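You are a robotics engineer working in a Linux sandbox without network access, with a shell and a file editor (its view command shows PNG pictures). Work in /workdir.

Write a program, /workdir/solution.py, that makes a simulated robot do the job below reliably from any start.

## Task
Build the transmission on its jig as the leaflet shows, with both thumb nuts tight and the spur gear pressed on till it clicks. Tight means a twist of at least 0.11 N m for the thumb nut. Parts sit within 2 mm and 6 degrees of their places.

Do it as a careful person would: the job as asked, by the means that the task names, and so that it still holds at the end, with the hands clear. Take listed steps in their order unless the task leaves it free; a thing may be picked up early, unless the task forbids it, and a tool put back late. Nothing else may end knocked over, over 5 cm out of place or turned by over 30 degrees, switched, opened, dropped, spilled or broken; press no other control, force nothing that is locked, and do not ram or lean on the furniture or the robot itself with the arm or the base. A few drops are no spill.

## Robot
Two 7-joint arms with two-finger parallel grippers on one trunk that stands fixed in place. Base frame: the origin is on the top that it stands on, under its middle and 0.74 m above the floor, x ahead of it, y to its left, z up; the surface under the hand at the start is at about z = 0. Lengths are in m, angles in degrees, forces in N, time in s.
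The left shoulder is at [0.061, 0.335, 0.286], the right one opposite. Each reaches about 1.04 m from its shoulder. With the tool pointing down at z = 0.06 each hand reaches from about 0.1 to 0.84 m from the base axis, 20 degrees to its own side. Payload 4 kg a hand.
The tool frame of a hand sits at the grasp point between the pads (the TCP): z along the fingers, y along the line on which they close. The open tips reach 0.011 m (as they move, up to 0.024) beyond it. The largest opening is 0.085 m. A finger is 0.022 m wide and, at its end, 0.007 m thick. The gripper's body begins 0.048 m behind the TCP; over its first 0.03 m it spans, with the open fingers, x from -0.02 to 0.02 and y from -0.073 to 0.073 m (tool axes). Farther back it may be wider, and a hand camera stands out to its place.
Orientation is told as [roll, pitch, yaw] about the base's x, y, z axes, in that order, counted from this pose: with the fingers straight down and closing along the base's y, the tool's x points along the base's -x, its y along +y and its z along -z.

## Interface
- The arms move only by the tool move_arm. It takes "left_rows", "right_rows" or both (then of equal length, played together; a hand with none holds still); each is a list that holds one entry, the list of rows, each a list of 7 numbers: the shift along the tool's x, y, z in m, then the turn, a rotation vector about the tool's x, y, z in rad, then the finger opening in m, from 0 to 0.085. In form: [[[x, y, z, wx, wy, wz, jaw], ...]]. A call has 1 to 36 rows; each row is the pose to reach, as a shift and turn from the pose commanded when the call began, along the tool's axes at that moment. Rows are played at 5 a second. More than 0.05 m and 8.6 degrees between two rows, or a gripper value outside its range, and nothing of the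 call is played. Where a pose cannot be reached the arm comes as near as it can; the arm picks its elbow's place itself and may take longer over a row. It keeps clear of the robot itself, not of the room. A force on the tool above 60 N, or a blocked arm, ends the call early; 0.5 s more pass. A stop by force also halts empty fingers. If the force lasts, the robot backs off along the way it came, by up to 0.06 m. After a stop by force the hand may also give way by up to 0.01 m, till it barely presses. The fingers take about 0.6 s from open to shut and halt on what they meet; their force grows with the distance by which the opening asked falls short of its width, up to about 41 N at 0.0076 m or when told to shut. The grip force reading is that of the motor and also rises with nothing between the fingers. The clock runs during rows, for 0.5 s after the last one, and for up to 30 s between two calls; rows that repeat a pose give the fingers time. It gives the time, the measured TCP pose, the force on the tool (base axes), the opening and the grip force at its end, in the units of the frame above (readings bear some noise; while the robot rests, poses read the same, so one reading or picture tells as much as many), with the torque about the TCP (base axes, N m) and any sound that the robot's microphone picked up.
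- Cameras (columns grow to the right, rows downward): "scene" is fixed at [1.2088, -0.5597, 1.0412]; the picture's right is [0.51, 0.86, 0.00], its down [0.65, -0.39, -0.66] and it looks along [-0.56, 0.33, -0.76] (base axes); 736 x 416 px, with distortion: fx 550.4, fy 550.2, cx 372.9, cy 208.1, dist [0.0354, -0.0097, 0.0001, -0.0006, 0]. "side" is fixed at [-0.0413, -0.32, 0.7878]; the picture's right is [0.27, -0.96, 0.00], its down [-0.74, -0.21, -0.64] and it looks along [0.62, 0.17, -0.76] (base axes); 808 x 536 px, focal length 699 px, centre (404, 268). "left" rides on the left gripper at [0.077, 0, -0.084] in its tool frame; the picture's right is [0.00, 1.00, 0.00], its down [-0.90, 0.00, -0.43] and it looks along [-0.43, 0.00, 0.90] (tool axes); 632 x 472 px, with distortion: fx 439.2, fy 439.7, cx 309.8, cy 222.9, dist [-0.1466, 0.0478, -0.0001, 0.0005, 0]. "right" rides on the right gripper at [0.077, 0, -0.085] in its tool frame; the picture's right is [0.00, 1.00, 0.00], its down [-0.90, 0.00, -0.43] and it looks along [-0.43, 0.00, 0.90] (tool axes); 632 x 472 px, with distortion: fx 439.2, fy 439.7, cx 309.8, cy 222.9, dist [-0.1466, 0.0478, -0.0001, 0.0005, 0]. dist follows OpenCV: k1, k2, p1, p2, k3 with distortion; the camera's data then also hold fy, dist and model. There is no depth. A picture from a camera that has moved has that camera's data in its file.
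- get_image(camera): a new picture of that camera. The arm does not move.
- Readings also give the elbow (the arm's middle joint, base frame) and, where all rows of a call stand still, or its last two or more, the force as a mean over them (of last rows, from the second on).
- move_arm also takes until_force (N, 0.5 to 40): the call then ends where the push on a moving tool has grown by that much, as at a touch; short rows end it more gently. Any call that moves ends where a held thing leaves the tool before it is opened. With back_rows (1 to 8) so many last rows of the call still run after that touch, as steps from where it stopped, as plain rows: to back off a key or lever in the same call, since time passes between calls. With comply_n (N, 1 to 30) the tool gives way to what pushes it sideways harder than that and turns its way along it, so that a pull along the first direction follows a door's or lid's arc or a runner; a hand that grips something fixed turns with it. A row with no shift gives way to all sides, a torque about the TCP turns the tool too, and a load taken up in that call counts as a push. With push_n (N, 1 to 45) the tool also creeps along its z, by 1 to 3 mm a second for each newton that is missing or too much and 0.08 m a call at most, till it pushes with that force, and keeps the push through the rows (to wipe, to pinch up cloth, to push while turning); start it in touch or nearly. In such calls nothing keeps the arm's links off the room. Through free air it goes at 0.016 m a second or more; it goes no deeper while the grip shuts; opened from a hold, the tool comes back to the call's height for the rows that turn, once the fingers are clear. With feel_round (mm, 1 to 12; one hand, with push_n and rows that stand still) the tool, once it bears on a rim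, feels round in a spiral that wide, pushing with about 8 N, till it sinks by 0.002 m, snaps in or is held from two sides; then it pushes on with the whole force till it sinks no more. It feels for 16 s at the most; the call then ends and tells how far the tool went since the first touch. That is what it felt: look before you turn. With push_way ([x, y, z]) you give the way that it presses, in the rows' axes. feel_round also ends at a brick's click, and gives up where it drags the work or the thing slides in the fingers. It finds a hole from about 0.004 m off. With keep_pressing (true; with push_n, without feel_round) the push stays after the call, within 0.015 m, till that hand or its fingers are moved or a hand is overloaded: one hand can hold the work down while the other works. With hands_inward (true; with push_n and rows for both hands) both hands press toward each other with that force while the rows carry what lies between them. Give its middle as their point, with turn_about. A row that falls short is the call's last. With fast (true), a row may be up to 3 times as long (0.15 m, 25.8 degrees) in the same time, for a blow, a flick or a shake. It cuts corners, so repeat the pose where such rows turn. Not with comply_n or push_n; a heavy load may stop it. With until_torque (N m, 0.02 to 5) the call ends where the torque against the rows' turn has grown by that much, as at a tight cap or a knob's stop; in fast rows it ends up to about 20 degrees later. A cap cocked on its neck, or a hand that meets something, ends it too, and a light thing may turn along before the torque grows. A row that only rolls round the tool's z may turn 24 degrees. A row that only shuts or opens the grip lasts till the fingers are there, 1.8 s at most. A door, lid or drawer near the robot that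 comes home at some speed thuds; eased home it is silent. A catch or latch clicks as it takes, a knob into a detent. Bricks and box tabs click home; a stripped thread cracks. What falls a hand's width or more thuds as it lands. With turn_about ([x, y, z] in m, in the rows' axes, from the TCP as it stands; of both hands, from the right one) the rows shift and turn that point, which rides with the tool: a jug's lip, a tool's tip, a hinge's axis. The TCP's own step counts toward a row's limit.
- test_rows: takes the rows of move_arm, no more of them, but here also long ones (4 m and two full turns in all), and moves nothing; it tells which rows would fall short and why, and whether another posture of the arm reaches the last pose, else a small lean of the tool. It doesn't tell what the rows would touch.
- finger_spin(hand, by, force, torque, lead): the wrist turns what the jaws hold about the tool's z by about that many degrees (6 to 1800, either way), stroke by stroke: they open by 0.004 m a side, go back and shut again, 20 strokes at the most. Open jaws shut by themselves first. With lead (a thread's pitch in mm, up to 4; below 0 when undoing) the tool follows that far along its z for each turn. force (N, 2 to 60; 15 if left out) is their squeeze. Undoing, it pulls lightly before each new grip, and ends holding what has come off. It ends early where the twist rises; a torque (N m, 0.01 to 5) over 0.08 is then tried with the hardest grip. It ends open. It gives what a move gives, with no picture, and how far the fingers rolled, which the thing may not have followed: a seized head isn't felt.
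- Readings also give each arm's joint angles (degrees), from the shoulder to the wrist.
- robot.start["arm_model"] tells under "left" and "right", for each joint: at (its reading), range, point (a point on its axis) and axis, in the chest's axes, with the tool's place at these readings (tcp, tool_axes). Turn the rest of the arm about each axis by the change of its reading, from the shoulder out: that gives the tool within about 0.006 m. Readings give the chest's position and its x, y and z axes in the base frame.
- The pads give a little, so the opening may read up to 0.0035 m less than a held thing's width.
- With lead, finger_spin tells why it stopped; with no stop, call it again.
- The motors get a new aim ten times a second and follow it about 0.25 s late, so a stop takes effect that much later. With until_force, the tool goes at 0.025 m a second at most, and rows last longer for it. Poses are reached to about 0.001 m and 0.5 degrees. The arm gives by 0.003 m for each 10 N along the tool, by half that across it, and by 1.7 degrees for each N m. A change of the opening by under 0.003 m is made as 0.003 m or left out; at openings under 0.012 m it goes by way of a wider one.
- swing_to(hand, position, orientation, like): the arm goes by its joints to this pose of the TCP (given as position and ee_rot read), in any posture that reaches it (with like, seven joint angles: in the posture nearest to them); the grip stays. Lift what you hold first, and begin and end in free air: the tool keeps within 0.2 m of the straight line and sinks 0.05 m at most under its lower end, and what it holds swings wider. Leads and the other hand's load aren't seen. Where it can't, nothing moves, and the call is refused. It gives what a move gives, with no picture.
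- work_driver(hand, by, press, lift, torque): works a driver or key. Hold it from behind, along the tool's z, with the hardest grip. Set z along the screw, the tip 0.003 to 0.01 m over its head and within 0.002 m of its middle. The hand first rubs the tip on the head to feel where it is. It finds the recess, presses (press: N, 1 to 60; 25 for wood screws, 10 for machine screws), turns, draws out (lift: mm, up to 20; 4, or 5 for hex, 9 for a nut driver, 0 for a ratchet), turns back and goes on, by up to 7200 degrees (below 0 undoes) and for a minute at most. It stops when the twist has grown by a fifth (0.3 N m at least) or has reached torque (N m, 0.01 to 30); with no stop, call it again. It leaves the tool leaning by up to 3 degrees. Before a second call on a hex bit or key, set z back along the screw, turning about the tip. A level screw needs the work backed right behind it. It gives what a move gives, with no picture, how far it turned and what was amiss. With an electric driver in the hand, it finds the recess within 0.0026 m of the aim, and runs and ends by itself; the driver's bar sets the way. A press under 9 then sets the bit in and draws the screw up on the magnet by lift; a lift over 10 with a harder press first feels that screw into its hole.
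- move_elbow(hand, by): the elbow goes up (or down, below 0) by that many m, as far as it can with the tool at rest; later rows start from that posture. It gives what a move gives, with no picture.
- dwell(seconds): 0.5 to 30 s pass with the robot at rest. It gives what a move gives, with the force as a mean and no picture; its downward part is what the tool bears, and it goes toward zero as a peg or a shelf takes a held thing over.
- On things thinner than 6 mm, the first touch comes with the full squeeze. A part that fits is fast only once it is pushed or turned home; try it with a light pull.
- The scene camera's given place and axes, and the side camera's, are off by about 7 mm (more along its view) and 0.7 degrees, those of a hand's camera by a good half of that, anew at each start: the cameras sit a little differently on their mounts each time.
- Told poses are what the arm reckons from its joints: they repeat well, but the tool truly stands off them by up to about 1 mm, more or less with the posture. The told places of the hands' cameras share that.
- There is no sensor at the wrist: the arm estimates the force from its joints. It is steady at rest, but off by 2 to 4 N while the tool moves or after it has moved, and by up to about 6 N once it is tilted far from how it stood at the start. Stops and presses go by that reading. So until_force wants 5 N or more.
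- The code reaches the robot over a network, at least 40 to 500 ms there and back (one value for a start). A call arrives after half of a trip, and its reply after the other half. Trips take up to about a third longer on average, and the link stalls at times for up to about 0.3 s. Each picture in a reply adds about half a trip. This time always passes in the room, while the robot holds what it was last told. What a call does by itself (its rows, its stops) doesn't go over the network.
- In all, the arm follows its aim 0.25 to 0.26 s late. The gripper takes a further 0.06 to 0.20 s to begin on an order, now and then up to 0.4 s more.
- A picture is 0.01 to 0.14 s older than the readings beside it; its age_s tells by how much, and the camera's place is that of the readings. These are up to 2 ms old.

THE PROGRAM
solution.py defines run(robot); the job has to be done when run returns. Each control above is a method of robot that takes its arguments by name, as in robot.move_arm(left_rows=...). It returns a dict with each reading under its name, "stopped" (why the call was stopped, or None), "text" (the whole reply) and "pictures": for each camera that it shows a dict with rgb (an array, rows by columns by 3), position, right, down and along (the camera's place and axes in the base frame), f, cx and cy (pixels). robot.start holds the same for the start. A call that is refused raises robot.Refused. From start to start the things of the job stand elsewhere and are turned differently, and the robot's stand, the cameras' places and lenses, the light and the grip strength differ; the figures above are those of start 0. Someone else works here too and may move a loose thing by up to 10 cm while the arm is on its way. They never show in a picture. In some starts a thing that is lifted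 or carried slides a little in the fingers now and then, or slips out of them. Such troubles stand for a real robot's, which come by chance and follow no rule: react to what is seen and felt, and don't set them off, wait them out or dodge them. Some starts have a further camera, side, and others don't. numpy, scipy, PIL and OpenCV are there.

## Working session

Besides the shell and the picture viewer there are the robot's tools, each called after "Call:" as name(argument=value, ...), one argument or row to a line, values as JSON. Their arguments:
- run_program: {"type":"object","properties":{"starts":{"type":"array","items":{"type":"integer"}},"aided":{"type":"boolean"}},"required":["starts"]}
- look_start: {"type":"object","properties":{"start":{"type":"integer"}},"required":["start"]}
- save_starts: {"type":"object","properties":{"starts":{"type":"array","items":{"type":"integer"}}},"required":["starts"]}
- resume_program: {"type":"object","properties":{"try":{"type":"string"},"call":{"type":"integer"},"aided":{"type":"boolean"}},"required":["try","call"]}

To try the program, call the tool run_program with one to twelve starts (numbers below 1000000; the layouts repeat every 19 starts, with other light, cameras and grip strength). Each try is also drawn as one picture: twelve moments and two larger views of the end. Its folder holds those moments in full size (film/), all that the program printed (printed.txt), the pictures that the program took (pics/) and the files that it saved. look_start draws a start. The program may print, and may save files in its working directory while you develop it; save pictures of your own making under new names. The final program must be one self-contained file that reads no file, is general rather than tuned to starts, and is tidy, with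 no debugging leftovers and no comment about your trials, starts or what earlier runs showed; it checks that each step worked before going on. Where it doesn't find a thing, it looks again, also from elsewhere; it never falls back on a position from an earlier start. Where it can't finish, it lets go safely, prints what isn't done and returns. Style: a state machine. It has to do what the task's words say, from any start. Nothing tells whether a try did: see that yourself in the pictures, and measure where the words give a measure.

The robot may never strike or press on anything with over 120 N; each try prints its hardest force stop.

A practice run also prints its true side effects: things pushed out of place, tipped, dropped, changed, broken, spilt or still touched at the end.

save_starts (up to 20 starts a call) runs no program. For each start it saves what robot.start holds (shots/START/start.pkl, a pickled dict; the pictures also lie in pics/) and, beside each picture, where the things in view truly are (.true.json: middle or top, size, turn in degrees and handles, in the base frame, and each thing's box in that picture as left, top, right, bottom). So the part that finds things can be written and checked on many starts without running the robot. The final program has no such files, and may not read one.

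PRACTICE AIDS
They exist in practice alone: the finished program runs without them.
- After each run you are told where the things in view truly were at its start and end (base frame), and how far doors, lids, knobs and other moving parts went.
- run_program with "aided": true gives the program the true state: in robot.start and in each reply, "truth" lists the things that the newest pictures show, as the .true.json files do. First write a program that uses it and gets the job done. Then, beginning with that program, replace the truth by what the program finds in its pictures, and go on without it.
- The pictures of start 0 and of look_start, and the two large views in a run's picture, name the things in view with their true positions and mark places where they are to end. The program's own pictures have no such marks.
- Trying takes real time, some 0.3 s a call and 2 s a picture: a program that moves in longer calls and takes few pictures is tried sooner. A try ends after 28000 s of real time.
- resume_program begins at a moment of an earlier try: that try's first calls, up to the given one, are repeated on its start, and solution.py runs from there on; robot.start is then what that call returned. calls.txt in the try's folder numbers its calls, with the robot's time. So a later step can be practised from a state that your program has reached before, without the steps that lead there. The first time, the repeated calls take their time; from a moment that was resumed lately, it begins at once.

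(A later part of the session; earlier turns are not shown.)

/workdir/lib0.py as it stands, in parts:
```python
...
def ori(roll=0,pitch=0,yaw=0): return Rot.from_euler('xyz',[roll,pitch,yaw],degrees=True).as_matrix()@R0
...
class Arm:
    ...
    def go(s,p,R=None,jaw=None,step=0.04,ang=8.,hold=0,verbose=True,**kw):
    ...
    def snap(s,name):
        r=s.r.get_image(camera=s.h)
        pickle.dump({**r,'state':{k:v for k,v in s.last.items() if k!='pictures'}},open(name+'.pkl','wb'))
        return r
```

```bash
cd /workdir; grep -E "SHORT|^0\.8" runs/003_start0/printed.txt | cut -c1-420; cat > mont.py <<'EOF'
import sys,pickle,numpy as np
from PIL import Image
def load(f):
    if f.endswith('.pkl'):
        r=pickle.load(open(f,'rb')); p=r['pictures'] if 'pictures' in r else {'a':r}
        return Image.fromarray(list(p.values())[0]['rgb'])
    return Image.open(f).convert('RGB')
def mont(ims,cols,out):
    W=max(i.width for i in ims);H=max(i.height for i in ims)
    M=Image.new('RGB',(W*cols,H*((len(ims)+cols-1)//cols)))
    for j,i in enumerate(ims): M.paste(i,((j%cols)*W,(j//cols)*H))
    M.save(out)
if __name__=='__main__':
    mont([load(f) for f in sys.argv[3:]],int(sys.argv[2]),sys.argv[1])
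EOF
python3 -c "
from mont import *
d='runs/003_start0/'
mont([load(d+f'leaf{i}.pkl').rotate(180) for i in (0,1)],2,'v/a.png')
mont([load(d+f'jig{i}.pkl') for i in (0,1,3,6)],2,'v/b.png')
mont([load(d+f'{i}.pkl') for i in ('cover0','spur0','shaft0','diff0')],2,'v/c.png')
"
```

```text
SHORT ['time_s: 4.3', "left joints allow a turn about the tool's z of: [0.0, -350.0]", 'the left upper arm leant on something, up to 63 N', 'hardest press of base, trunk or arm so far: 36 N', 'stops so far: 1', 'stopped in row 7 (left hand): the arm was blocked (upper arm on something outside); the commanded pose is now the measured one'] ['stopped', 'text', 'time_s', 'left_position', 'left_ee_rot', 'left_ft_force', 
SHORT ['time_s: 11.8', 'right hand out of reach, approached as far as the arm can: row 3 (row 3: joint 7 at its end (1 is at the shoulder); short by 0.022 m and 0.0 degrees)', "right joints allow a turn about the tool's z of: [350.0, 0.0]", 'hardest press of base, trunk or arm so far: 36 N', 'stops so far: 1'] ['stopped', 'text', 'time_s', 'left_position', 'left_ee_rot', 'left_ft_force', 'left_torque', 'left_finger_g
SHORT ['time_s: 13.7', 'right hand out of reach, approached as far as the arm can: row 3 (row 3: joint 7 at its end (1 is at the shoulder); short by 0.009 m and 0.0 degrees)', "right joints allow a turn about the tool's z of: [350.0, 0.0]", 'hardest press of base, trunk or arm so far: 36 N', 'stops so far: 1'] ['stopped', 'text', 'time_s', 'left_position', 'left_ee_rot', 'left_ft_force', 'left_torque', 'left_finger_g
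SHORT ['time_s: 50.8', 'right hand out of reach, approached as far as the arm can: row 7 (row 7: joint 4 at its end (1 is at the shoulder); short by 0.019 m and 2.0 degrees)', "right joints allow a turn about the tool's z of: [330.0, -20.0]", 'hardest press of base, trunk or arm so far: 36 N', 'stops so far: 1'] ['stopped', 'text', 'time_s', 'left_position', 'left_ee_rot', 'left_ft_force', 'left_torque', 'left_finger
SHORT ['time_s: 52.2', 'right hand out of reach, approached as far as the arm can: row 1 (row 1: joint 4 at its end (1 is at the shoulder); short by 0.021 m and 1.0 degrees)', "right joints allow a turn about the tool's z of: [330.0, -20.0]", 'hardest press of base, trunk or arm so far: 36 N', 'stops so far: 1'] ['stopped', 'text', 'time_s', 'left_position', 'left_ee_rot', 'left_ft_force', 'left_torque', 'left_finger
SHORT ['time_s: 54.1', 'right hand out of reach, approached as far as the arm can: row 1 (row 1: joint 4 at its end (1 is at the shoulder); short by 0.028 m and 1.0 degrees)', "right joints allow a turn about the tool's z of: [330.0, -20.0]", 'hardest press of base, trunk or arm so far: 36 N', 'stops so far: 1'] ['stopped', 'text', 'time_s', 'left_position', 'left_ee_rot', 'left_ft_force', 'left_torque', 'left_finger
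0.8 0.1 0 right hand would fall short: row 13, 14, 15, 16 (row 13: joint 4 at its end (1 is at the shoulder); short by 0.015 m and 1.0 degrees; no clear posture reaches the last pose from here)
0.8 0.1 -15 right hand would fall short: row 15, 16 (row 15: joint 4 at its end (1 is at the shoulder); short by 0.027 m and 2.0 degrees; no clear posture reaches the last pose from here; it does with the tool turned by [20.0, -21.0, 6.0] degrees about the base axes)
0.8 -0.1 0 right hand would fall short: row 14, 15 (row 14: joint 4 at its end (1 is at the shoulder); short by 0.006 m and 1.0 degrees; no clear posture reaches the last pose from here; it does with the tool turned by [21.0, -21.0, 0.0] degrees about the base axes)
0.8 -0.1 -15 every row is in reach
0.85 0.1 0 right hand would fall short: row 13, 14, 15, 16, 17 (row 13: joint 4 at its end (1 is at the shoulder); short by 0.021 m and 2.0 degrees; no clear posture reaches the last pose from here)
0.85 0.1 -15 right hand would fall short: row 15, 16, 17 (row 15: joint 4 at its end (1 is at the shoulder); short by 0.039 m and 3.0 degrees; no clear posture reaches the last pose from here)
0.85 -0.1 0 right hand would fall short: row 14, 15, 16 (row 14: joint 4 at its end (1 is at the shoulder); short by 0.019 m and 2.0 degrees; no clear posture reaches the last pose from here; it does with the tool turned by [0.0, -30.0, 0.0] degrees about the base axes)
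0.85 -0.1 -15 right hand would fall short: row 16 (row 16: joint 4 at its end (1 is at the shoulder); short by 0.012 m and 1.0 degrees; no clear posture reaches the last pose from here; it does with the tool turned by [10.0, -11.0, 3.0] degrees about the base axes)
```

View /workdir/v/a.png

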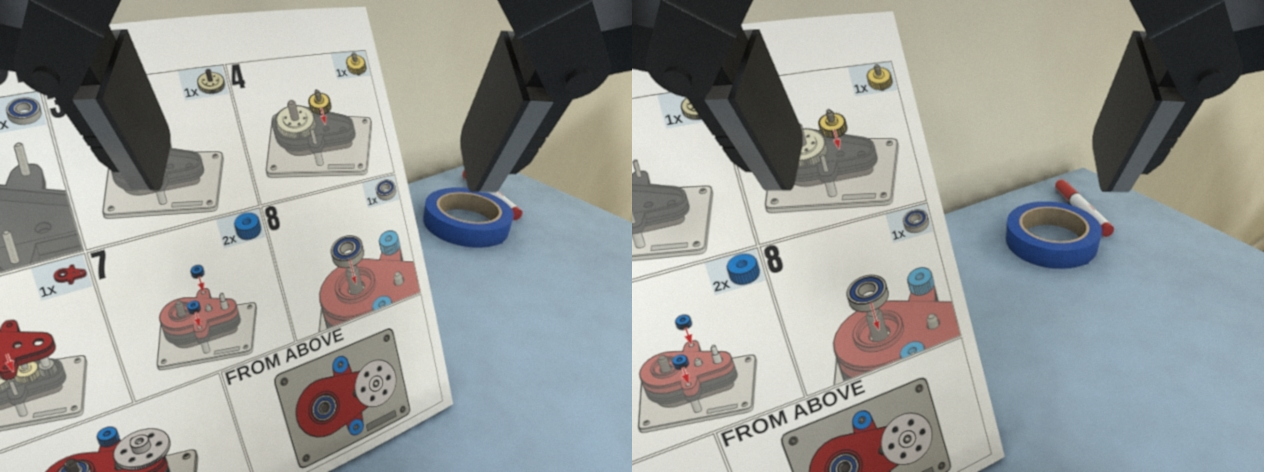

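View /workdir/v/b.png

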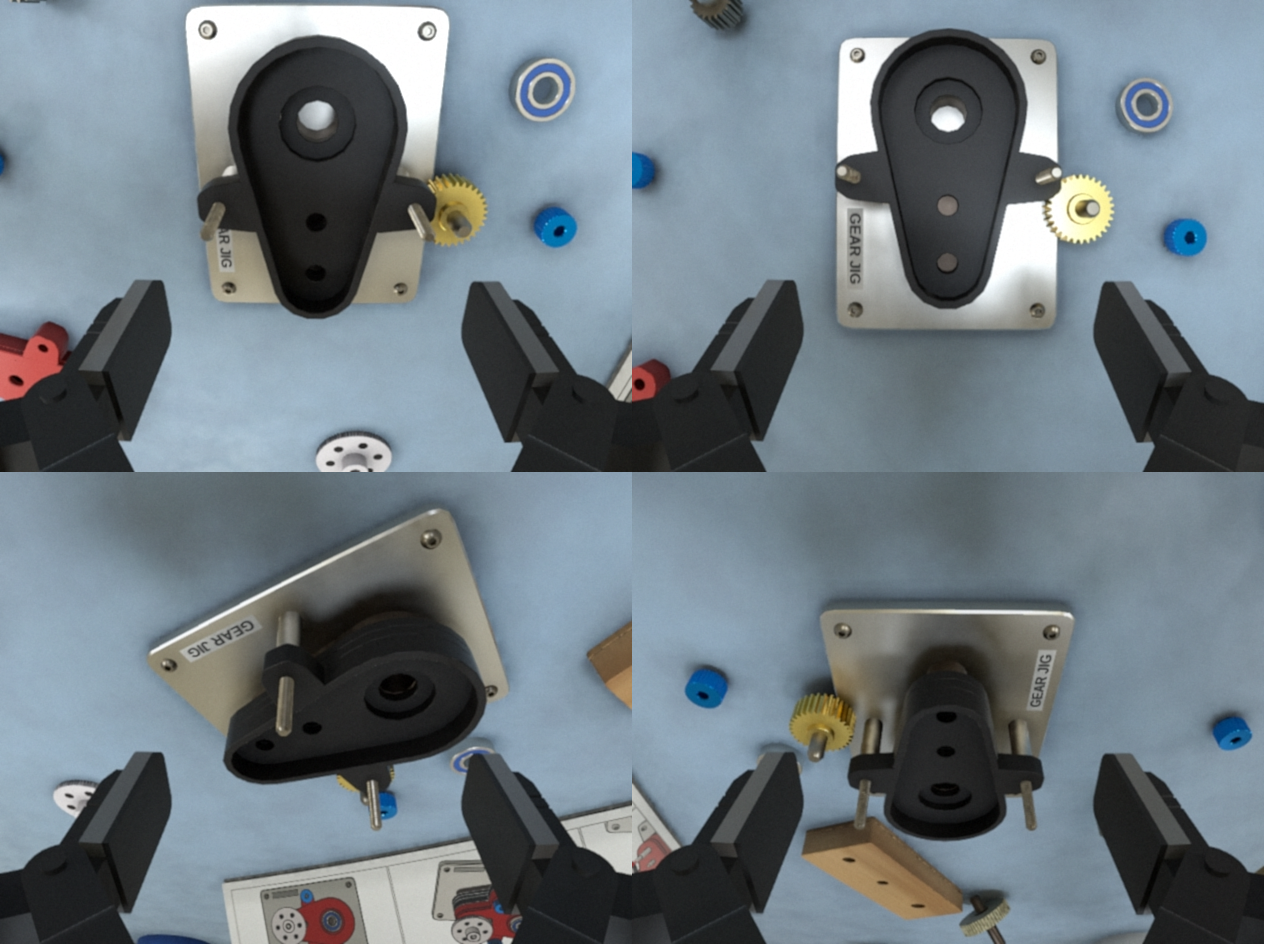

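View /workdir/v/c.png

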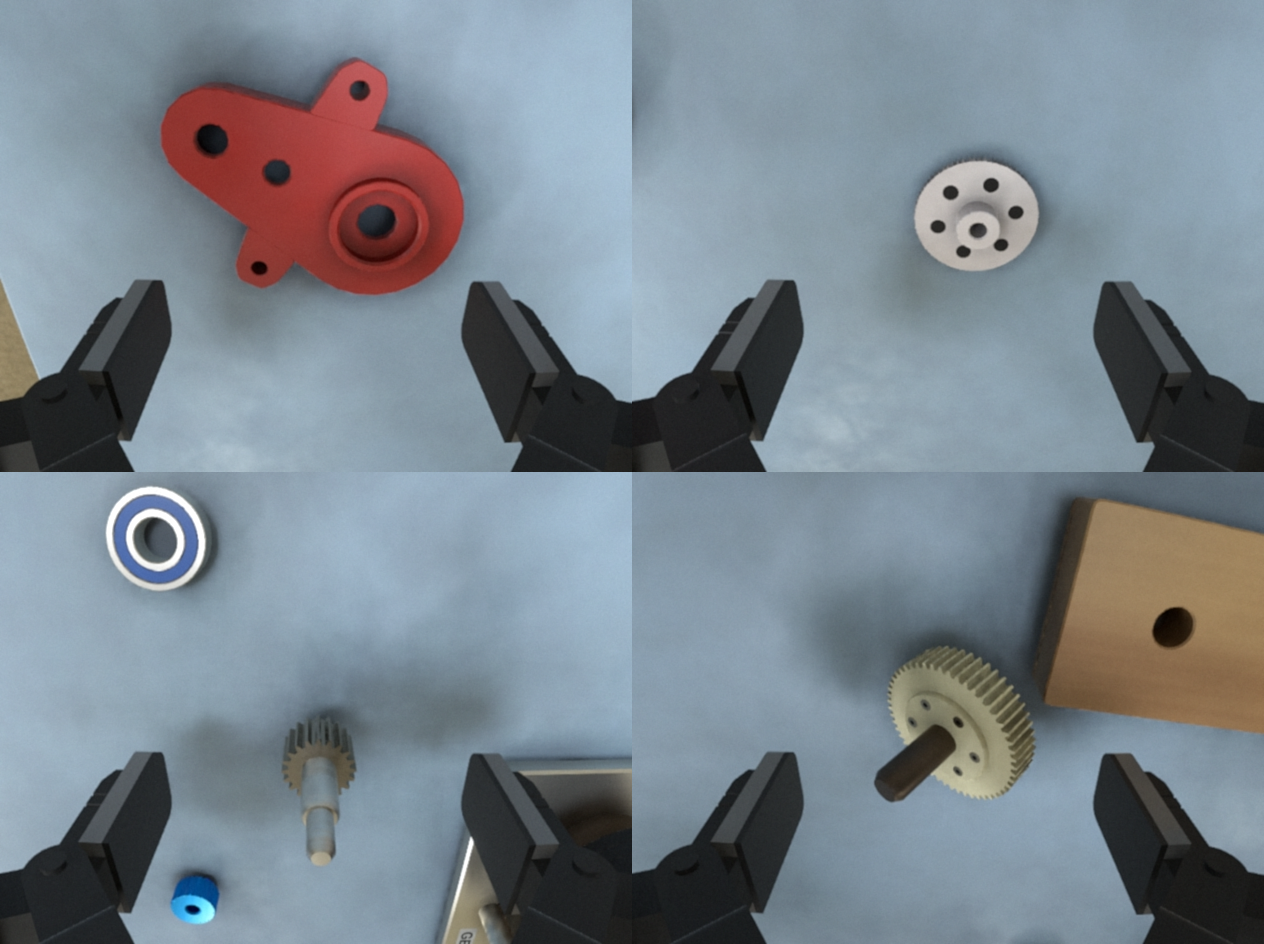

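```bash
cd /workdir
cat > geo.py <<'EOF'
import numpy as np, pickle, cv2
from scipy.spatial.transform import Rotation as Rot
from scipy.optimize import least_squares
def loadpic(f):
    r=pickle.load(open(f,'rb')); return list(r['pictures'].values())[0] if 'pictures' in r else r
class Cam:
    def __init__(s,p,corr=np.zeros(6)):
        s.pic=p;s.rgb=p['rgb']
        R=np.array([p['right'],p['down'],p['along']]).T
        u,_,v=np.linalg.svd(R);R=u@v
        s.c=np.array(p['position'])+R@corr[:3];s.R=R@Rot.from_rotvec(corr[3:]).as_matrix()
        s.f=np.array([p['f'],p.get('fy',p['f'])]);s.pp=np.array([p['cx'],p['cy']]);s.d=np.array(p.get('dist',np.zeros(5)))
    def proj(s,P):
        q=(np.asarray(P)-s.c)@s.R;x=q[...,0]/q[...,2];y=q[...,1]/q[...,2]
        k1,k2,p1,p2,k3=s.d;r=x*x+y*y;g=1+r*(k1+r*(k2+r*k3))
        return np.stack([x*g+2*p1*x*y+p2*(r+2*x*x),y*g+p1*(r+2*y*y)+2*p2*x*y],-1)*s.f+s.pp
    def ray(s,uv):
        uv=np.asarray(uv,float);n=(uv-s.pp)/s.f;xy=n.copy();k1,k2,p1,p2,k3=s.d
        for _ in range(12):
            x,y=xy[...,0],xy[...,1];r=x*x+y*y;g=1+r*(k1+r*(k2+r*k3))
            xy=(n-np.stack([2*p1*x*y+p2*(r+2*x*x),p1*(r+2*y*y)+2*p2*x*y],-1))/g[...,None]
        return np.concatenate([xy,np.ones_like(xy[...,:1])],-1)@s.R.T
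    def plane(s,uv,z):
        d=s.ray(uv);return s.c+d*((z-s.c[2])/d[...,2])[...,None]
EOF
cat > t1.py <<'EOF'
from geo import *
P={i:loadpic(f'runs/003_start0/jig{i}.pkl') for i in (0,1,3,6)}
obs={'studR':{0:(208,236),1:(210,173),3:(283,259),6:(400,354)},'studL':{0:(426,236),1:(424,173),3:(376,354),6:(228,353)},
'idler':{0:(316,222),1:(315,205),3:(312,256),6:(314,279)},'top':{0:(316,273),1:(315,262),3:(264,272),6:(314,245)},'pocket':{0:(315,123),1:(316,110),3:(401,220),6:(313,322)},
's1':{0:(207,30),1:(225,55),3:(431,67)},'s2':{0:(428,31),1:(406,56)},'s3':{0:(229,289),1:(223,310),3:(168,193),6:(420,160)},'s4':{0:(401,289),1:(406,311),6:(211,158)},
'nut':{0:(560,231),1:(558,237),6:(72,221)},'idlertip':{0:(464,229),1:(460,208),6:(183,283)}}
names=list(obs)
def res(x):
    C={i:Cam(p,x[:6]) for i,p in P.items()}
    r=[C[i].proj(x[6+3*k:9+3*k])-uv for k,n in enumerate(names) for i,uv in obs[n].items()]
    return np.concatenate(r+[x[:3]/0.004,x[3:6]/0.007])
x0=np.r_[np.zeros(6),np.tile([0.53,-0.07,0.04],len(names))]
s=least_squares(res,x0);print(np.round(s.x[:3]*1000,2),np.degrees(s.x[3:6]),np.sqrt(np.mean(s.fun**2)))
for k,n in enumerate(names):print(n,np.round(s.x[6+3*k:9+3*k]*1000,1))
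EOF
python3 t1.py; python3 -c "import torch" ; python3 -c "import sklearn"; python3 -c "import numba"; python3 -c "import mujoco"; pip list 2>/dev/null | head -30; which gcc
```

```text
[-1.04  3.38 -3.89] [-0.51012814 -0.32657118 -0.21005014] 0.561627481353981
studR [ 543.6 -107.8   66.4]
studL [543.4 -32.2  66.4]
idler [554.2 -70.1  33.3]
top [579.  -70.1  33.4]
pocket [512.6 -70.3  31.5]
s1 [ 479.1 -115.1    8.5]
s2 [479.2 -24.8   8.1]
s3 [ 605.5 -115.3    8. ]
s4 [605.6 -24.9   7.6]
nut [569.1  52.2  10.9]
idlertip [555.2  -8.4  37.2]Traceback (most recent call last):
  File "<string>", line 1, in <module>
    import torch
ModuleNotFoundError: No module named 'torch'
Traceback (most recent call last):
  File "<string>", line 1, in <module>
    import sklearn
ModuleNotFoundError: No module named 'sklearn'
Traceback (most recent call last):
  File "<string>", line 1, in <module>
    import numba
ModuleNotFoundError: No module named 'numba'
which: no gcc in (/usr/local/sbin:/usr/local/bin:/usr/sbin:/usr/bin:/sbin:/bin)
```

```bash
cd /workdir; cat >> lib0.py <<'EOF'
CAM=np.array([0.077,0,-0.085]);ALONG=np.array([-0.4311,0,0.9023])
def viewpose(T,yaw,tilt,dist):
    R=ori(0,25.5-tilt,yaw)
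    return np.array(T)-R@(CAM+ALONG*dist),R
EOF
cat lib0.py > solution.py; cat >> solution.py <<'EOF'
def run(robot):
    A=Arm(robot,'right')
    A.go([0.5,-0.2,0.25],verbose=False)
    for g in (0.06,0.04,0.02,0.0,0.085):
        A.go(A.p,jaw=g,hold=2);A.snap(f'fing{int(g*1000)}')
    def orbit(name,T,views,zmin):
        A.go([A.p[0],A.p[1],0.16],verbose=False)
        for i,(yaw,tilt,dist) in enumerate(views):
            p,R=viewpose(T,yaw,tilt,dist)
            if i==0: A.go([p[0],p[1],max(p[2],0.14)],R,verbose=False)
            if p[2]<zmin: print('low',name,i,p)
            A.go(p,R,verbose=False);A.snap(f'{name}{i}')
    orbit('jig',[0.53,-0.07,0.04],[(0,25,0.2),(0,0,0.18),(0,45,0.21),(-60,35,0.2),(-90,15,0.18),(-135,25,0.2),(-180,30,0.2),(-180,10,0.18),(-90,25,0.2),(20,25,0.19)],0.09)
    orbit('cover',[0.695,-0.178,0.01],[(0,25,0.17),(0,55,0.17),(0,40,0.16),(-50,35,0.17),(25,50,0.17)],0.04)
    orbit('diff',[0.4,-0.271,0.03],[(0,25,0.14),(0,65,0.12),(-60,45,0.12),(-120,25,0.13),(-150,0,0.14)],0.03)
    orbit('idler',[0.263,-0.157,0.02],[(-60,25,0.13),(-60,0,0.14),(0,25,0.12),(0,45,0.11),(-90,60,0.11)],0.03)
    orbit('shaft',[0.516,-0.168,0.03],[(0,25,0.14),(0,0,0.15),(0,60,0.13),(-30,45,0.14)],0.03)
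EOF
```

```text
(no output)
```

Call:
run_program(
  starts=[9],
)

```text
start 9: the program ran to its end; ended at 109 s after 79 calls; force stops 0; side effects: none; picture: runs/004_start9/film.png
truly, at the start (base frame, m): differential gear middle [0.4, -0.271, 0.029], turned 0.0 degrees; idler gear middle [0.263, -0.157, 0.02], turned -99.0 degrees; top shaft middle [0.516, -0.168, 0.03], turned 109.0 degrees; large ball bearing middle [0.578, -0.189, 0.004], turned -34.0 degrees; large ball bearing middle [0.293, 0.091, 0.004], turned -16.0 degrees; gear cover middle [0.695, -0.178, 0.01], turned 152.0 degrees; thumb nut middle [0.589, 0.0, 0.007], turned 156.0 degrees; thumb nut middle [0.485, -0.151, 0.007], turned 32.0 degrees; spur gear middle [0.869, -0.047, 0.008], turned -180.0 degrees; leaflet middle [0.646, 0.183, 0.133], turned 3.0 degrees; gear block middle [0.35, -0.025, 0.011], turned 0.0 degrees
truly, at the end (base frame, m): differential gear middle [0.4, -0.271, 0.029], turned 0.0 degrees; idler gear middle [0.263, -0.157, 0.02], turned -99.0 degrees; top shaft middle [0.516, -0.168, 0.03], turned 109.0 degrees; large ball bearing middle [0.578, -0.189, 0.004], turned -34.0 degrees; large ball bearing middle [0.293, 0.091, 0.004], turned -16.0 degrees; gear cover middle [0.695, -0.178, 0.01], turned 152.0 degrees; thumb nut middle [0.589, 0.0, 0.007], turned 156.0 degrees; thumb nut middle [0.485, -0.151, 0.007], turned 32.0 degrees; spur gear middle [0.869, -0.047, 0.008], turned -180.0 degrees; gear block middle [0.35, -0.025, 0.011], turned 0.0 degrees; leaflet middle [0.646, 0.183, 0.133], turned 3.0 degrees
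and 4.0 degrees)', "right joints allow a turn about the tool's z of: [20.0, -130.0]"] ['stopped', 'text', 'time_s', 'left_position', 'left_ee_rot', 'left_ft_force', 'left_torque', 'left_finger_gap', 'left_gripper_force', 'left_joint angles', 'left_elbow', 'right_position', 'right_ee_rot', 'right_ft_force', 'right_torque', 'right_finger_gap', 'right_gripper_force', 'right_joint angles', 'right_elbow', 'right hand out of reach, approached as far as the arm can', "right joints allow a turn about the tool's z of", 'chest position', 'chest axes', 'pictures']
SHORT ['time_s: 68.7', 'right hand out of reach, approached as far as the arm can: row 4 (row 4: joint 4 at its end (1 is at the shoulder); short by 0.003 m and 7.0 degrees)', "right joints allow a turn about the tool's z of: [240.0, -120.0]"] ['stopped', 'text', 'time_s', 'left_position', 'left_ee_rot', 'left_ft_force', 'left_torque', 'left_finger_gap', 'left_gripper_force', 'left_joint angles', 'left_elbow', 'right_position', 'right_ee_rot', 'right_ft_force', 'right_torque', 'right_finger_gap', 'right_gripper_force', 'right_joint angles', 'right_elbow', 'right hand out of reach, approached as far as the arm can', "right joints allow a turn about the tool's z of", 'chest position', 'chest axes', 'pictures']
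SHORT ['time_s: 76.7', 'right hand out of reach, approached as far as the arm can: row 5 (row 5: joint 4 at its end (1 is at the shoulder); short by 0.005 m and 8.0 degrees)', "right joints allow a turn about the tool's z of: [110.0, -250.0]"] ['stopped', 'text', 'time_s', 'left_position', 'left_ee_rot', 'left_ft_force', 'left_torque', 'left_finger_gap', 'left_gripper_force', 'left_joint angles', 'left_elbow', 'right_position', 'right_ee_rot', 'right_ft_force', 'right_torque', 'right_finger_gap', 'right_gripper_force', 'right_joint angles', 'right_elbow', 'right hand out of reach, approached as far as the arm can', "right joints allow a turn about the tool's z of", 'chest position', 'chest axes', 'pictures']
SHORT ['time_s: 95.7', "right joints allow a turn about the tool's z of: [310.0, -210.0]"] ['stopped', 'text', 'time_s', 'left_position', 'left_ee_rot', 'left_ft_force', 'left_torque', 'left_finger_gap', 'left_gripper_force', 'left_joint angles', 'left_elbow', 'right_position', 'right_ee_rot', 'right_ft_force', 'right_torque', 'right_finger_gap', 'right_gripper_force', 'right_joint angles', 'right_elbow', "right joints allow a turn about the tool's z of", 'chest position', 'chest axes', 'pictures']
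```

```bash
cd /workdir; python3 -c "
from mont import *
import glob
d=sorted(glob.glob('runs/*_start9'))[-1]+'/'
def cr(n,s=2,w=150,h=150,c=(310,223)): 
    im=load(d+n+'.pkl').crop((c[0]-w,c[1]-h,c[0]+w,c[1]+h)); return im.resize((int(im.width*s),int(im.height*s)),Image.BICUBIC)
mont([cr(n,1.7) for n in ('diff1','diff4','idler3','idler4','shaft2','shaft1')],3,'v/a.png')
mont([cr(n,1.6,200,180).point(lambda v:255*(v/255)**0.55) for n in ('jig1','jig2','jig3','cover1')],2,'v/b.png')
"
```

```text
(no output)
```

View /workdir/v/a.png

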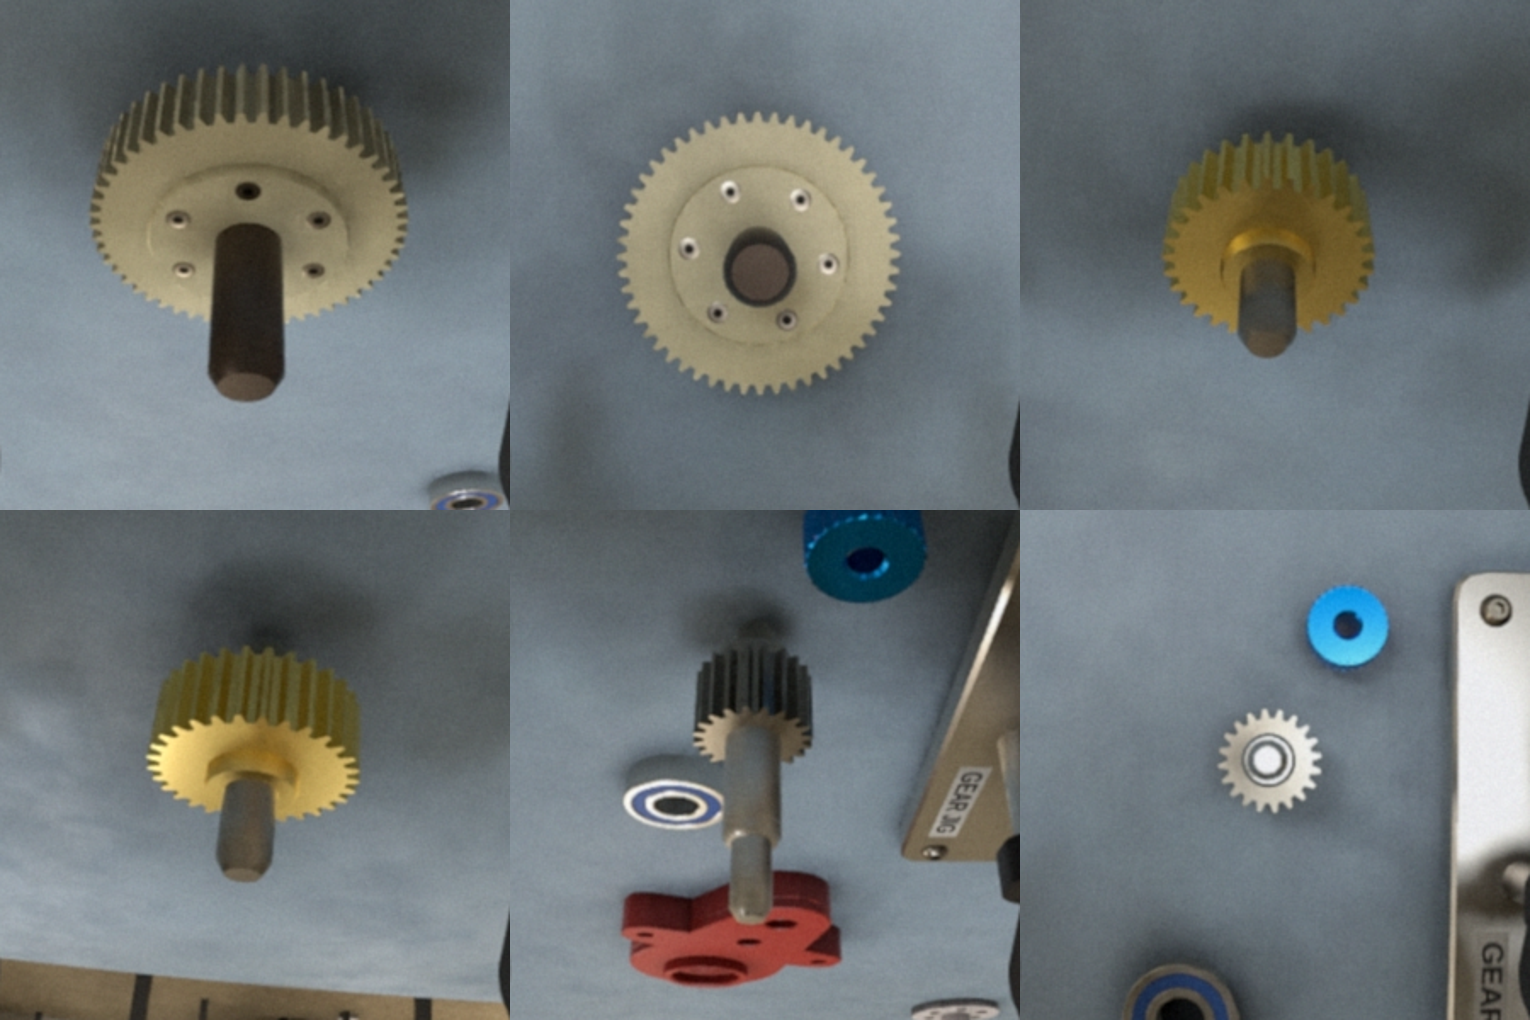

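View /workdir/v/b.png

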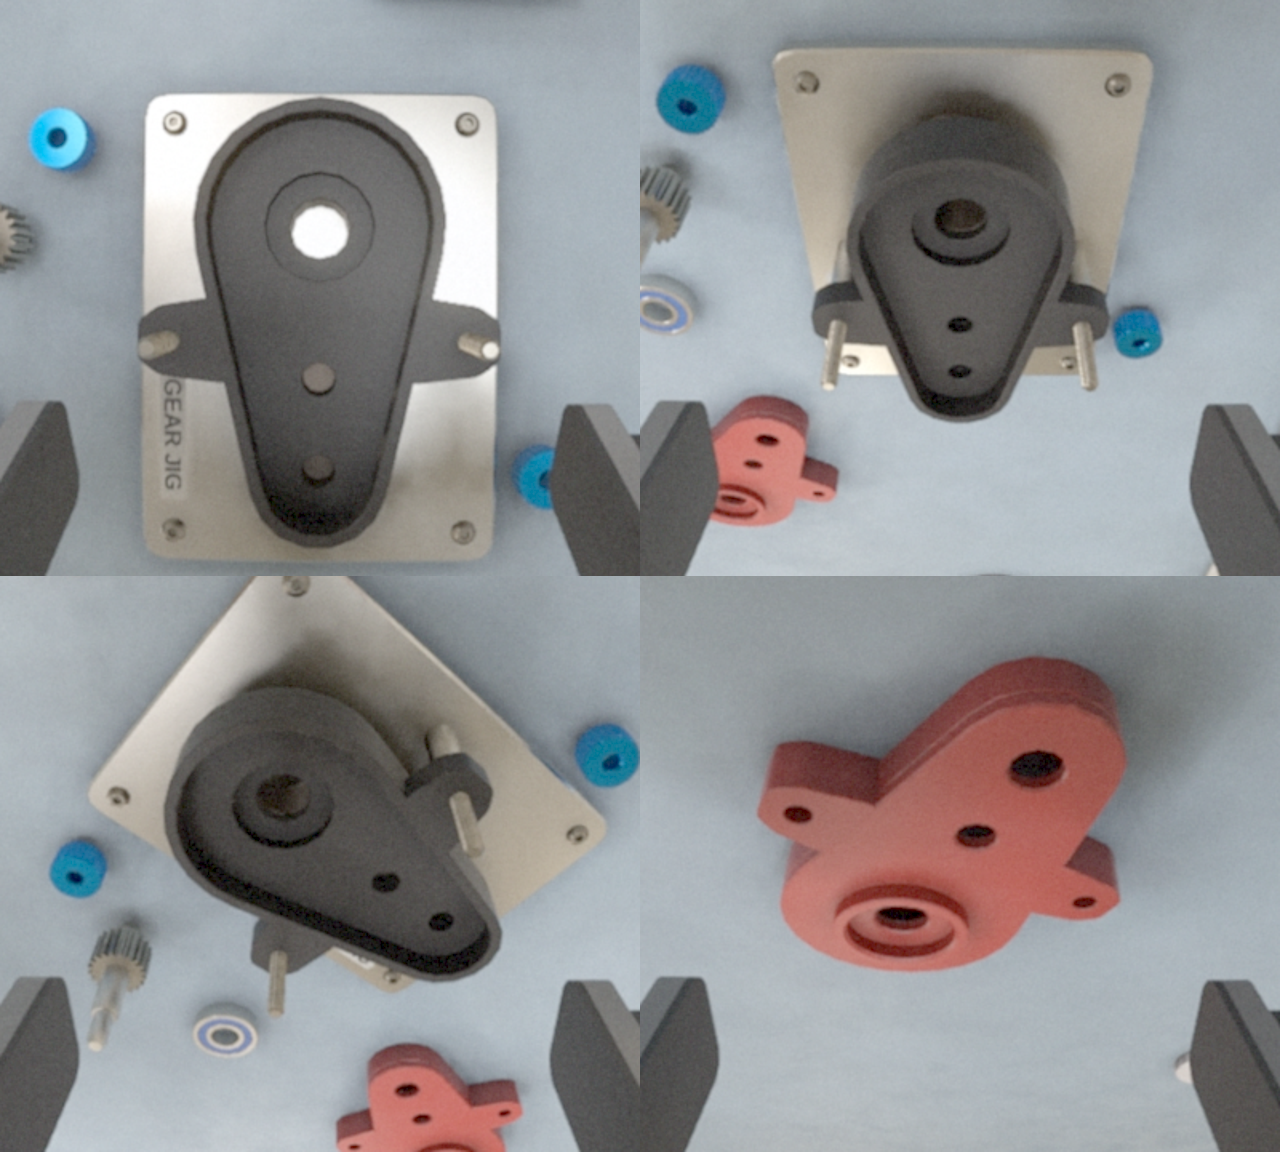

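```bash
cd /workdir; cat > ba.py <<'EOF'
"""dev: edge based bundle adjustment of shapes (mm units in models)"""
from geo import *
from scipy.ndimage import gaussian_filter1d
def circ(cx,cy,r,z,n=32,a0=0,a1=360):
    a=np.radians(a0+(a1-a0)*(np.arange(n)+.5)/n);c,s=np.cos(a),np.sin(a)
    return np.c_[cx+r*c,cy+r*s,0*a+z],np.c_[-s,c,0*a]
def line(p,q,n=10):
    p,q=np.array(p,float),np.array(q,float);t=(np.arange(n)+.5)[:,None]/n
    return p+(q-p)*t,np.tile((q-p)/np.linalg.norm(q-p),(n,1))
def cat(*e): return np.concatenate([a[0] for a in e]),np.concatenate([a[1] for a in e])
def sil(cx,cy,r,z0,z1,eye,n=8):
    d=eye[:2]-[cx,cy];f=np.arctan2(d[1],d[0]);h=np.arccos(min(1,r/np.linalg.norm(d)))
    return cat(*[line((cx+r*np.cos(f+k*h),cy+r*np.sin(f+k*h),z0),(cx+r*np.cos(f+k*h),cy+r*np.sin(f+k*h),z1),n) for k in(-1,1)])
def pear(r1,r2,L,z,n=1):
    a=np.degrees(np.arccos((r1-r2)/L));c,s=np.cos(np.radians(a)),np.sin(np.radians(a))
    return cat(circ(0,0,r1,z,40*n,a,360-a),circ(L,0,r2,z,16*n,-a,a),line((r1*c,r1*s,z),(L+r2*c,r2*s,z),20*n),line((L+r2*c,-r2*s,z),(r1*c,-r1*s,z),20*n))
def hull(circles,z0,z1):
    a=np.radians(np.arange(0,360,7.5));N=np.c_[np.cos(a),np.sin(a)]
    b=np.max([N@[x,y]+r for x,y,r in circles],0)
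    return np.r_[np.c_[N,0*a],[[0,0,1],[0,0,-1]]],np.r_[b,z1,-z0]
def hidden(P,eye,solids,shrink=0.35):
    h=np.zeros(len(P),bool);D=eye-P
    for A,b in solids:
        num=(b-shrink)-P@A.T;den=D@A.T;den[np.abs(den)<1e-9]=1e-9;t=num/den
        h|=np.maximum(np.where(den<0,t,-1e9).max(1),0)<np.minimum(np.where(den>0,t,1e9).min(1),1)
    return h
def fingermask(uv):
    u,v=uv.T
    return (v>272)&((u<180)|(u>452))|(u<4)|(u>627)|(v<4)|(v>467)
def search(img,uv,n,reach,spread=1.):
    s=np.arange(-reach-3,reach+3.01,.5);t=n[:,::-1]*[1,-1];prof=0
    for k in (-1,0,1):
        q=(uv[:,None]+s[None,:,None]*n[:,None]+k*spread*t[:,None]).astype(np.float32)
        prof=prof+cv2.remap(img,q[...,0],q[...,1],cv2.INTER_CUBIC,borderMode=cv2.BORDER_REPLICATE)/3
    g=np.linalg.norm(gaussian_filter1d(prof,1.4,axis=1,order=1),axis=2)*2
    pk=np.zeros_like(g,bool);pk[:,1:-1]=(g[:,1:-1]>=g[:,:-2])&(g[:,1:-1]>g[:,2:]);pk[:,np.abs(s)>reach]=False
    sc=np.sqrt(g)*np.exp(-.5*(s/(.7*reach))**2)*pk;i=np.clip(sc.argmax(1),1,len(s)-2);r=np.arange(len(uv))
    a,b,c=g[r,i-1],g[r,i],g[r,i+1];off=s[i]+.25*(a-c)/np.minimum(a-2*b+c,-1e-6)
    return uv+off[:,None]*n,np.where(sc.max(1)>0,b,0)
def adjust(groups,par,fixed,corr,reaches=(10,7,5,3,2.5,2),corr_sig=(.004,.007),view_sig=(.0004,.001),thr=2.5,prior={},verbose=True):
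    """groups: list of (pics, posekey, modelfn). pose params posekey+x,y,a (mm,deg); modelfn(par,eye)->(P,T),solids"""
    names=[k for k in par if k not in fixed];views=[(p,k,m) for pics,k,m in groups for p in pics];nv=len(views)
    x=np.r_[[par[k] for k in names],corr*1000,np.zeros(6*nv)];nn=len(names);x0=x.copy()
    imgs=[p['rgb'].astype(np.float32) for p,_,_ in views]
    def setup(x,i):
        q=dict(par);q.update(zip(names,x[:nn]));p,k,m=views[i];cam=Cam(p,(x[nn:nn+6]+x[nn+6+6*i:nn+12+6*i])/1000)
        R=Rot.from_euler('z',q[k+'a'],degrees=True).as_matrix();t=np.array([q[k+'x'],q[k+'y'],q.get(k+'z',0)])
        eye=(cam.c*1000-t)@R;(P,T),sol=m(q,eye)
        return cam,(P@R.T+t)/1000,T@R.T,P,eye,sol
    for reach in reaches:
        H=np.zeros((len(x),len(x)));g=np.zeros(len(x));allr=[];out=[]
        for i in range(nv):
            cam,W,T,P,eye,sol=setup(x,i);uv=cam.proj(W);t=cam.proj(W+1e-5*T)-uv;t/=np.linalg.norm(t,axis=1)[:,None];n=t[:,::-1]*[1,-1]
            ok=~hidden(P,eye,sol)&~fingermask(uv);m,st=search(imgs[i],uv,n,reach);vis=ok.copy();ok&=st>thr
            r=((uv-m)*n).sum(1);w=ok*np.minimum(st/10,1)/(1+(r/(reach*.25))**2)/0.5**2
            idx=list(range(nn+6))+list(range(nn+6+6*i,nn+12+6*i));J=np.zeros((len(r),len(idx)))
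            for j,k in enumerate(idx):
                y=x.copy();y[k]+=.01;c2,W2=setup(y,i)[:2];J[:,j]=((c2.proj(W2)-uv)*n).sum(1)/.01
            H[np.ix_(idx,idx)]+=J.T@(J*w[:,None]);g[idx]+=J.T@(w*r);allr.append(r[ok]);out.append((uv[vis],m[ok]))
        sig=np.r_[[prior.get(k,10.) for k in names],np.repeat(corr_sig,3)*1000,np.tile(np.repeat(view_sig,3)*1000,nv)]
        H+=np.diag(1/sig**2);g+=(x-x0)/sig**2;x=x-np.linalg.solve(H,g)
    sd=np.sqrt(np.diag(np.linalg.inv(H)));q=dict(par);q.update(zip(names,x[:nn]))
    if verbose:
        print('mad',np.median(np.abs(np.concatenate(allr))).round(3),'corr',x[nn:nn+6].round(2),sd[nn:nn+6].round(2))
        print(' '.join(f'{k}={q[k]:.2f}({s:.2f})' for k,s in zip(names,sd)))
    return q,x[nn:nn+6]/1000,[(v[0]['rgb'],o) for v,o in zip(views,out)],x[nn+6:].reshape(-1,6)
def draw(item,s=2,box=None):
    from PIL import Image
    rgb,(uv,m)=item;im=cv2.resize((255*(rgb/255)**.7).astype(np.uint8),None,fx=s,fy=s,interpolation=cv2.INTER_CUBIC)
    for p in uv: cv2.circle(im,tuple(np.round((p+.5)*s-.5).astype(int)),1,(0,255,0),-1)
    im=Image.fromarray(im)
    if box: im=im.crop([b*s for b in box])
    return im
EOF
cat > t2.py <<'EOF'
from ba import *
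from mont import mont
d='runs/004_start9/'
def jig(q,eye):
    g=lambda *k:[q[i] for i in k]
    xa,xb,w,zp=g('xa','xb','w','zp');L=q['L']
    E=[line((xa,-w+8,zp),(xa,w-8,zp),20),line((xb,-w+8,zp),(xb,w-8,zp),20),line((xa+8,w,zp),(xb-8,w,zp),25),line((xa+8,-w,zp),(xb-8,-w,zp),25)]
    E+=[circ(x,y,q['rs'],q['zs'],10) for x in g('sa','sb') for y in(q['sw'],-q['sw'])]
    E+=[pear(q['R1'],q['R2'],L,q['zr']),pear(q['R1']-q['wall'],q['R2']-q['wall'],L,q['zr'])]
    E+=[circ(0,0,q['rp'],q['zf']),circ(0,0,q['rt'],q['zq'],20),circ(q['xi'],0,q['ri'],q['zf'],16),circ(L,0,q['ro'],q['zf'],16)]
    for k in(-1,1): E+=[sil(q['xs'],k*q['ys'],q['rst'],q['zr']+3,q['zt']-2,eye)]
    S=[hull([(0,0,q['R1']),(L,0,q['R2'])],15,q['zq']),hull([(30,-38,9),(30,38,9)],36,q['zq']),hull([(0,0,q['R1']),(L,0,q['R2'])],15,q['zr'])]
    P,T=cat(*E)
    return (P,T),[]
def jigvis(q,eye):
    (P,T),_=jig(q,eye);L=q['L']
    outer=[hull([(0,0,q['R1']+1),(L,0,q['R2']+1)],14,q['zr']),hull([(30,-38,9),(30,38,9)],34,q['zr'])]+[hull([(30,k*38,5)],8,70) for k in(-1,1)]
    low=P[:,2]<15;bad=low&hidden(P,eye,outer)
    # inside the case: must pass through the rim opening
    ins=(P[:,2]>25)&(P[:,2]<q['zr']-1);t=(q['zr']-P[:,2])/(eye[2]-P[:,2]);X=P+t[:,None]*(eye-P)
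    A,b=hull([(0,0,q['R1']-q['wall']-.5),(L,0,q['R2']-q['wall']-.5)],0,100);bad|=ins&((X@A.T-b).max(1)>0)
    ins=np.abs(P[:,2]-q['zq'])<1e-6;t=(q['zf']-P[:,2])/(eye[2]-P[:,2]);X=P+t[:,None]*(eye-P);bad|=ins&(np.hypot(X[:,0],X[:,1])>q['rp']-.7)
    return (P,T),bad
import ba
_h=ba.hidden
ba.hidden=lambda P,eye,s: s if isinstance(s,np.ndarray) else _h(P,eye,s)
def cover(q,eye):
    L=q['L'];zc=q['zc']
    E=[pear(q['C1'],q['C2'],L,zc),circ(q['xi'],0,q['ci'],zc,16),circ(L,0,q['co'],zc,16),circ(0,0,q['bo'],q['zb']),circ(0,0,q['bi'],q['zb']),circ(0,0,q['ct'],q['zu'],20)]+[circ(q['xs'],k*q['ys'],q['cs'],zc,12) for k in(-1,1)]
    P,T=cat(*E);bad=(np.abs(P[:,0]-30)<14)&(np.abs(P[:,1])>15)&(np.abs(P[:,1])<32)&(P[:,2]==zc)
    bad|=(P[:,2]==zc)&_h(P,eye,[hull([(0,0,q['bo']+1)],0,q['zb'])])
    ins=P[:,2]==q['zu'];t=(q['zb']-P[:,2])/(eye[2]-P[:,2]);X=P+t[:,None]*(eye-P);bad|=ins&(np.hypot(X[:,0],X[:,1])>q['bi']-.7)
    return (P,T),bad
if __name__=='__main__':
    par=dict(Jx=512.6,Jy=-70,Ja=0,xa=-41,xb=101,w=53,zp=8,sa=-33.5,sb=93,sw=45,rs=3.3,zs=9,R1=31.5,R2=18.5,wall=3,L=66.4,zr=46,rp=14.4,zf=35,rt=7.5,zq=31,xi=41.6,ri=4.2,ro=4.2,xs=31,ys=38,rst=2.7,zt=68,
      Cx=695+24.7*np.cos(np.radians(28)),Cy=-178-24.7*np.sin(np.radians(28)),Ca=152,C1=31.5,C2=18.5,zc=15,ci=4.3,co=5.3,bo=17,bi=14.4,zb=19,ct=6.6,zu=14,cs=3.3)
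    J=[loadpic(d+f'jig{i}.pkl') for i in range(10)];C=[loadpic(d+f'cover{i}.pkl') for i in range(5)]
    # cover start from the top view
    cam=Cam(C[0]);rgb=C[0]['rgb'].astype(float);v,u=np.nonzero(rgb[...,0]>1.6*rgb[...,2]+10);W=cam.plane(np.c_[u,v],0.012)[:,:2].mean(0)*1000
    par['Cx'],par['Cy']=W-22*np.array([np.cos(np.radians(152)),np.sin(np.radians(152))])
    pose=['Jx','Jy','Ja','Cx','Cy','Ca']
    q,corr,o,vc=adjust([(J,'J',jigvis),(C,'C',cover)],par,[k for k in par if k not in pose],np.zeros(6),(24,20,16,12,10,8,6,5))
    q,corr,o,vc=adjust([(J,'J',jigvis),(C,'C',cover)],q,['zt'],corr,(6,5,5,4,4,3,3,2.5,2,2))
    print(vc.round(2));pickle.dump((q,corr),open('ba9.pkl','wb'))
    mont([draw(o[i],2,(130,40,490,400)) for i in (1,3,10,12)],2,'v/a.png')
EOF
python3 t2.py
```

```text
mad 1.135 corr [  1.35   0.86  -1.05  -4.91  -3.21 -10.13] [0.19 0.14 0.12 0.4  0.8  1.36]
Jx=513.99(0.14) Jy=-70.27(0.14) Ja=0.28(0.09) Cx=719.95(0.22) Cy=-190.81(0.23) Ca=152.83(0.09)
mad 0.241 corr [ 0.97  1.06 -1.45 -0.47 -0.87 -8.36] [0.19 0.25 1.87 0.45 0.76 1.33]
Jx=515.24(0.20) Jy=-70.38(0.14) Ja=0.21(0.08) xa=-43.05(0.41) xb=100.80(0.96) w=54.03(0.51) zp=8.06(0.61) sa=-34.00(0.32) sb=91.65(0.87) sw=44.90(0.43) rs=3.88(0.04) zs=8.37(0.61) R1=32.23(0.31) R2=17.81(0.17) wall=3.31(0.03) L=65.60(0.63) zr=43.51(0.51) rp=14.60(0.14) zf=33.65(0.52) rt=8.10(0.08) zq=28.85(0.53) xi=40.84(0.39) ri=4.33(0.05) ro=4.31(0.05) xs=29.76(0.28) ys=37.87(0.36) rst=2.52(0.03) Cx=718.52(0.28) Cy=-190.53(0.27) Ca=152.58(0.09) C1=32.09(0.31) C2=17.89(0.17) zc=13.76(0.55) ci=4.57(0.05) co=5.63(0.06) bo=17.47(0.17) bi=14.20(0.14) zb=18.34(0.56) ct=7.05(0.07) zu=13.75(0.55) cs=3.05(0.04)
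[[-0.08  0.07  0.18  0.11  0.11  0.01]
 [ 0.15 -0.09  0.05 -0.09  0.13  0.08]
 [ 0.11  0.04  0.   -0.35  0.17 -0.45]
 [-0.12 -0.01  0.01 -0.11  0.65  0.11]
 [ 0.08 -0.02  0.11  0.5   0.01  0.54]
 [-0.3  -0.27  0.08 -0.23  0.02  0.05]
 [-0.04 -0.07 -0.25 -0.47 -0.5   0.73]
 [ 0.4   0.33 -0.34  1.09 -0.07 -0.13]
 [-0.01 -0.28  0.36 -0.13  0.46 -0.26]
 [-0.19  0.15 -0.32  0.97  0.09  0.04]
 [ 0.    0.    0.09 -0.17 -0.51 -0.19]
 [-0.08  0.04 -0.03 -0.33 -0.2   0.35]
 [ 0.05 -0.13  0.29 -0.11 -0.25 -0.63]
 [-0.08  0.04 -0.04 -0.53 -0.08  0.12]
 [ 0.11  0.2  -0.19 -0.06  0.01 -0.35]]
```

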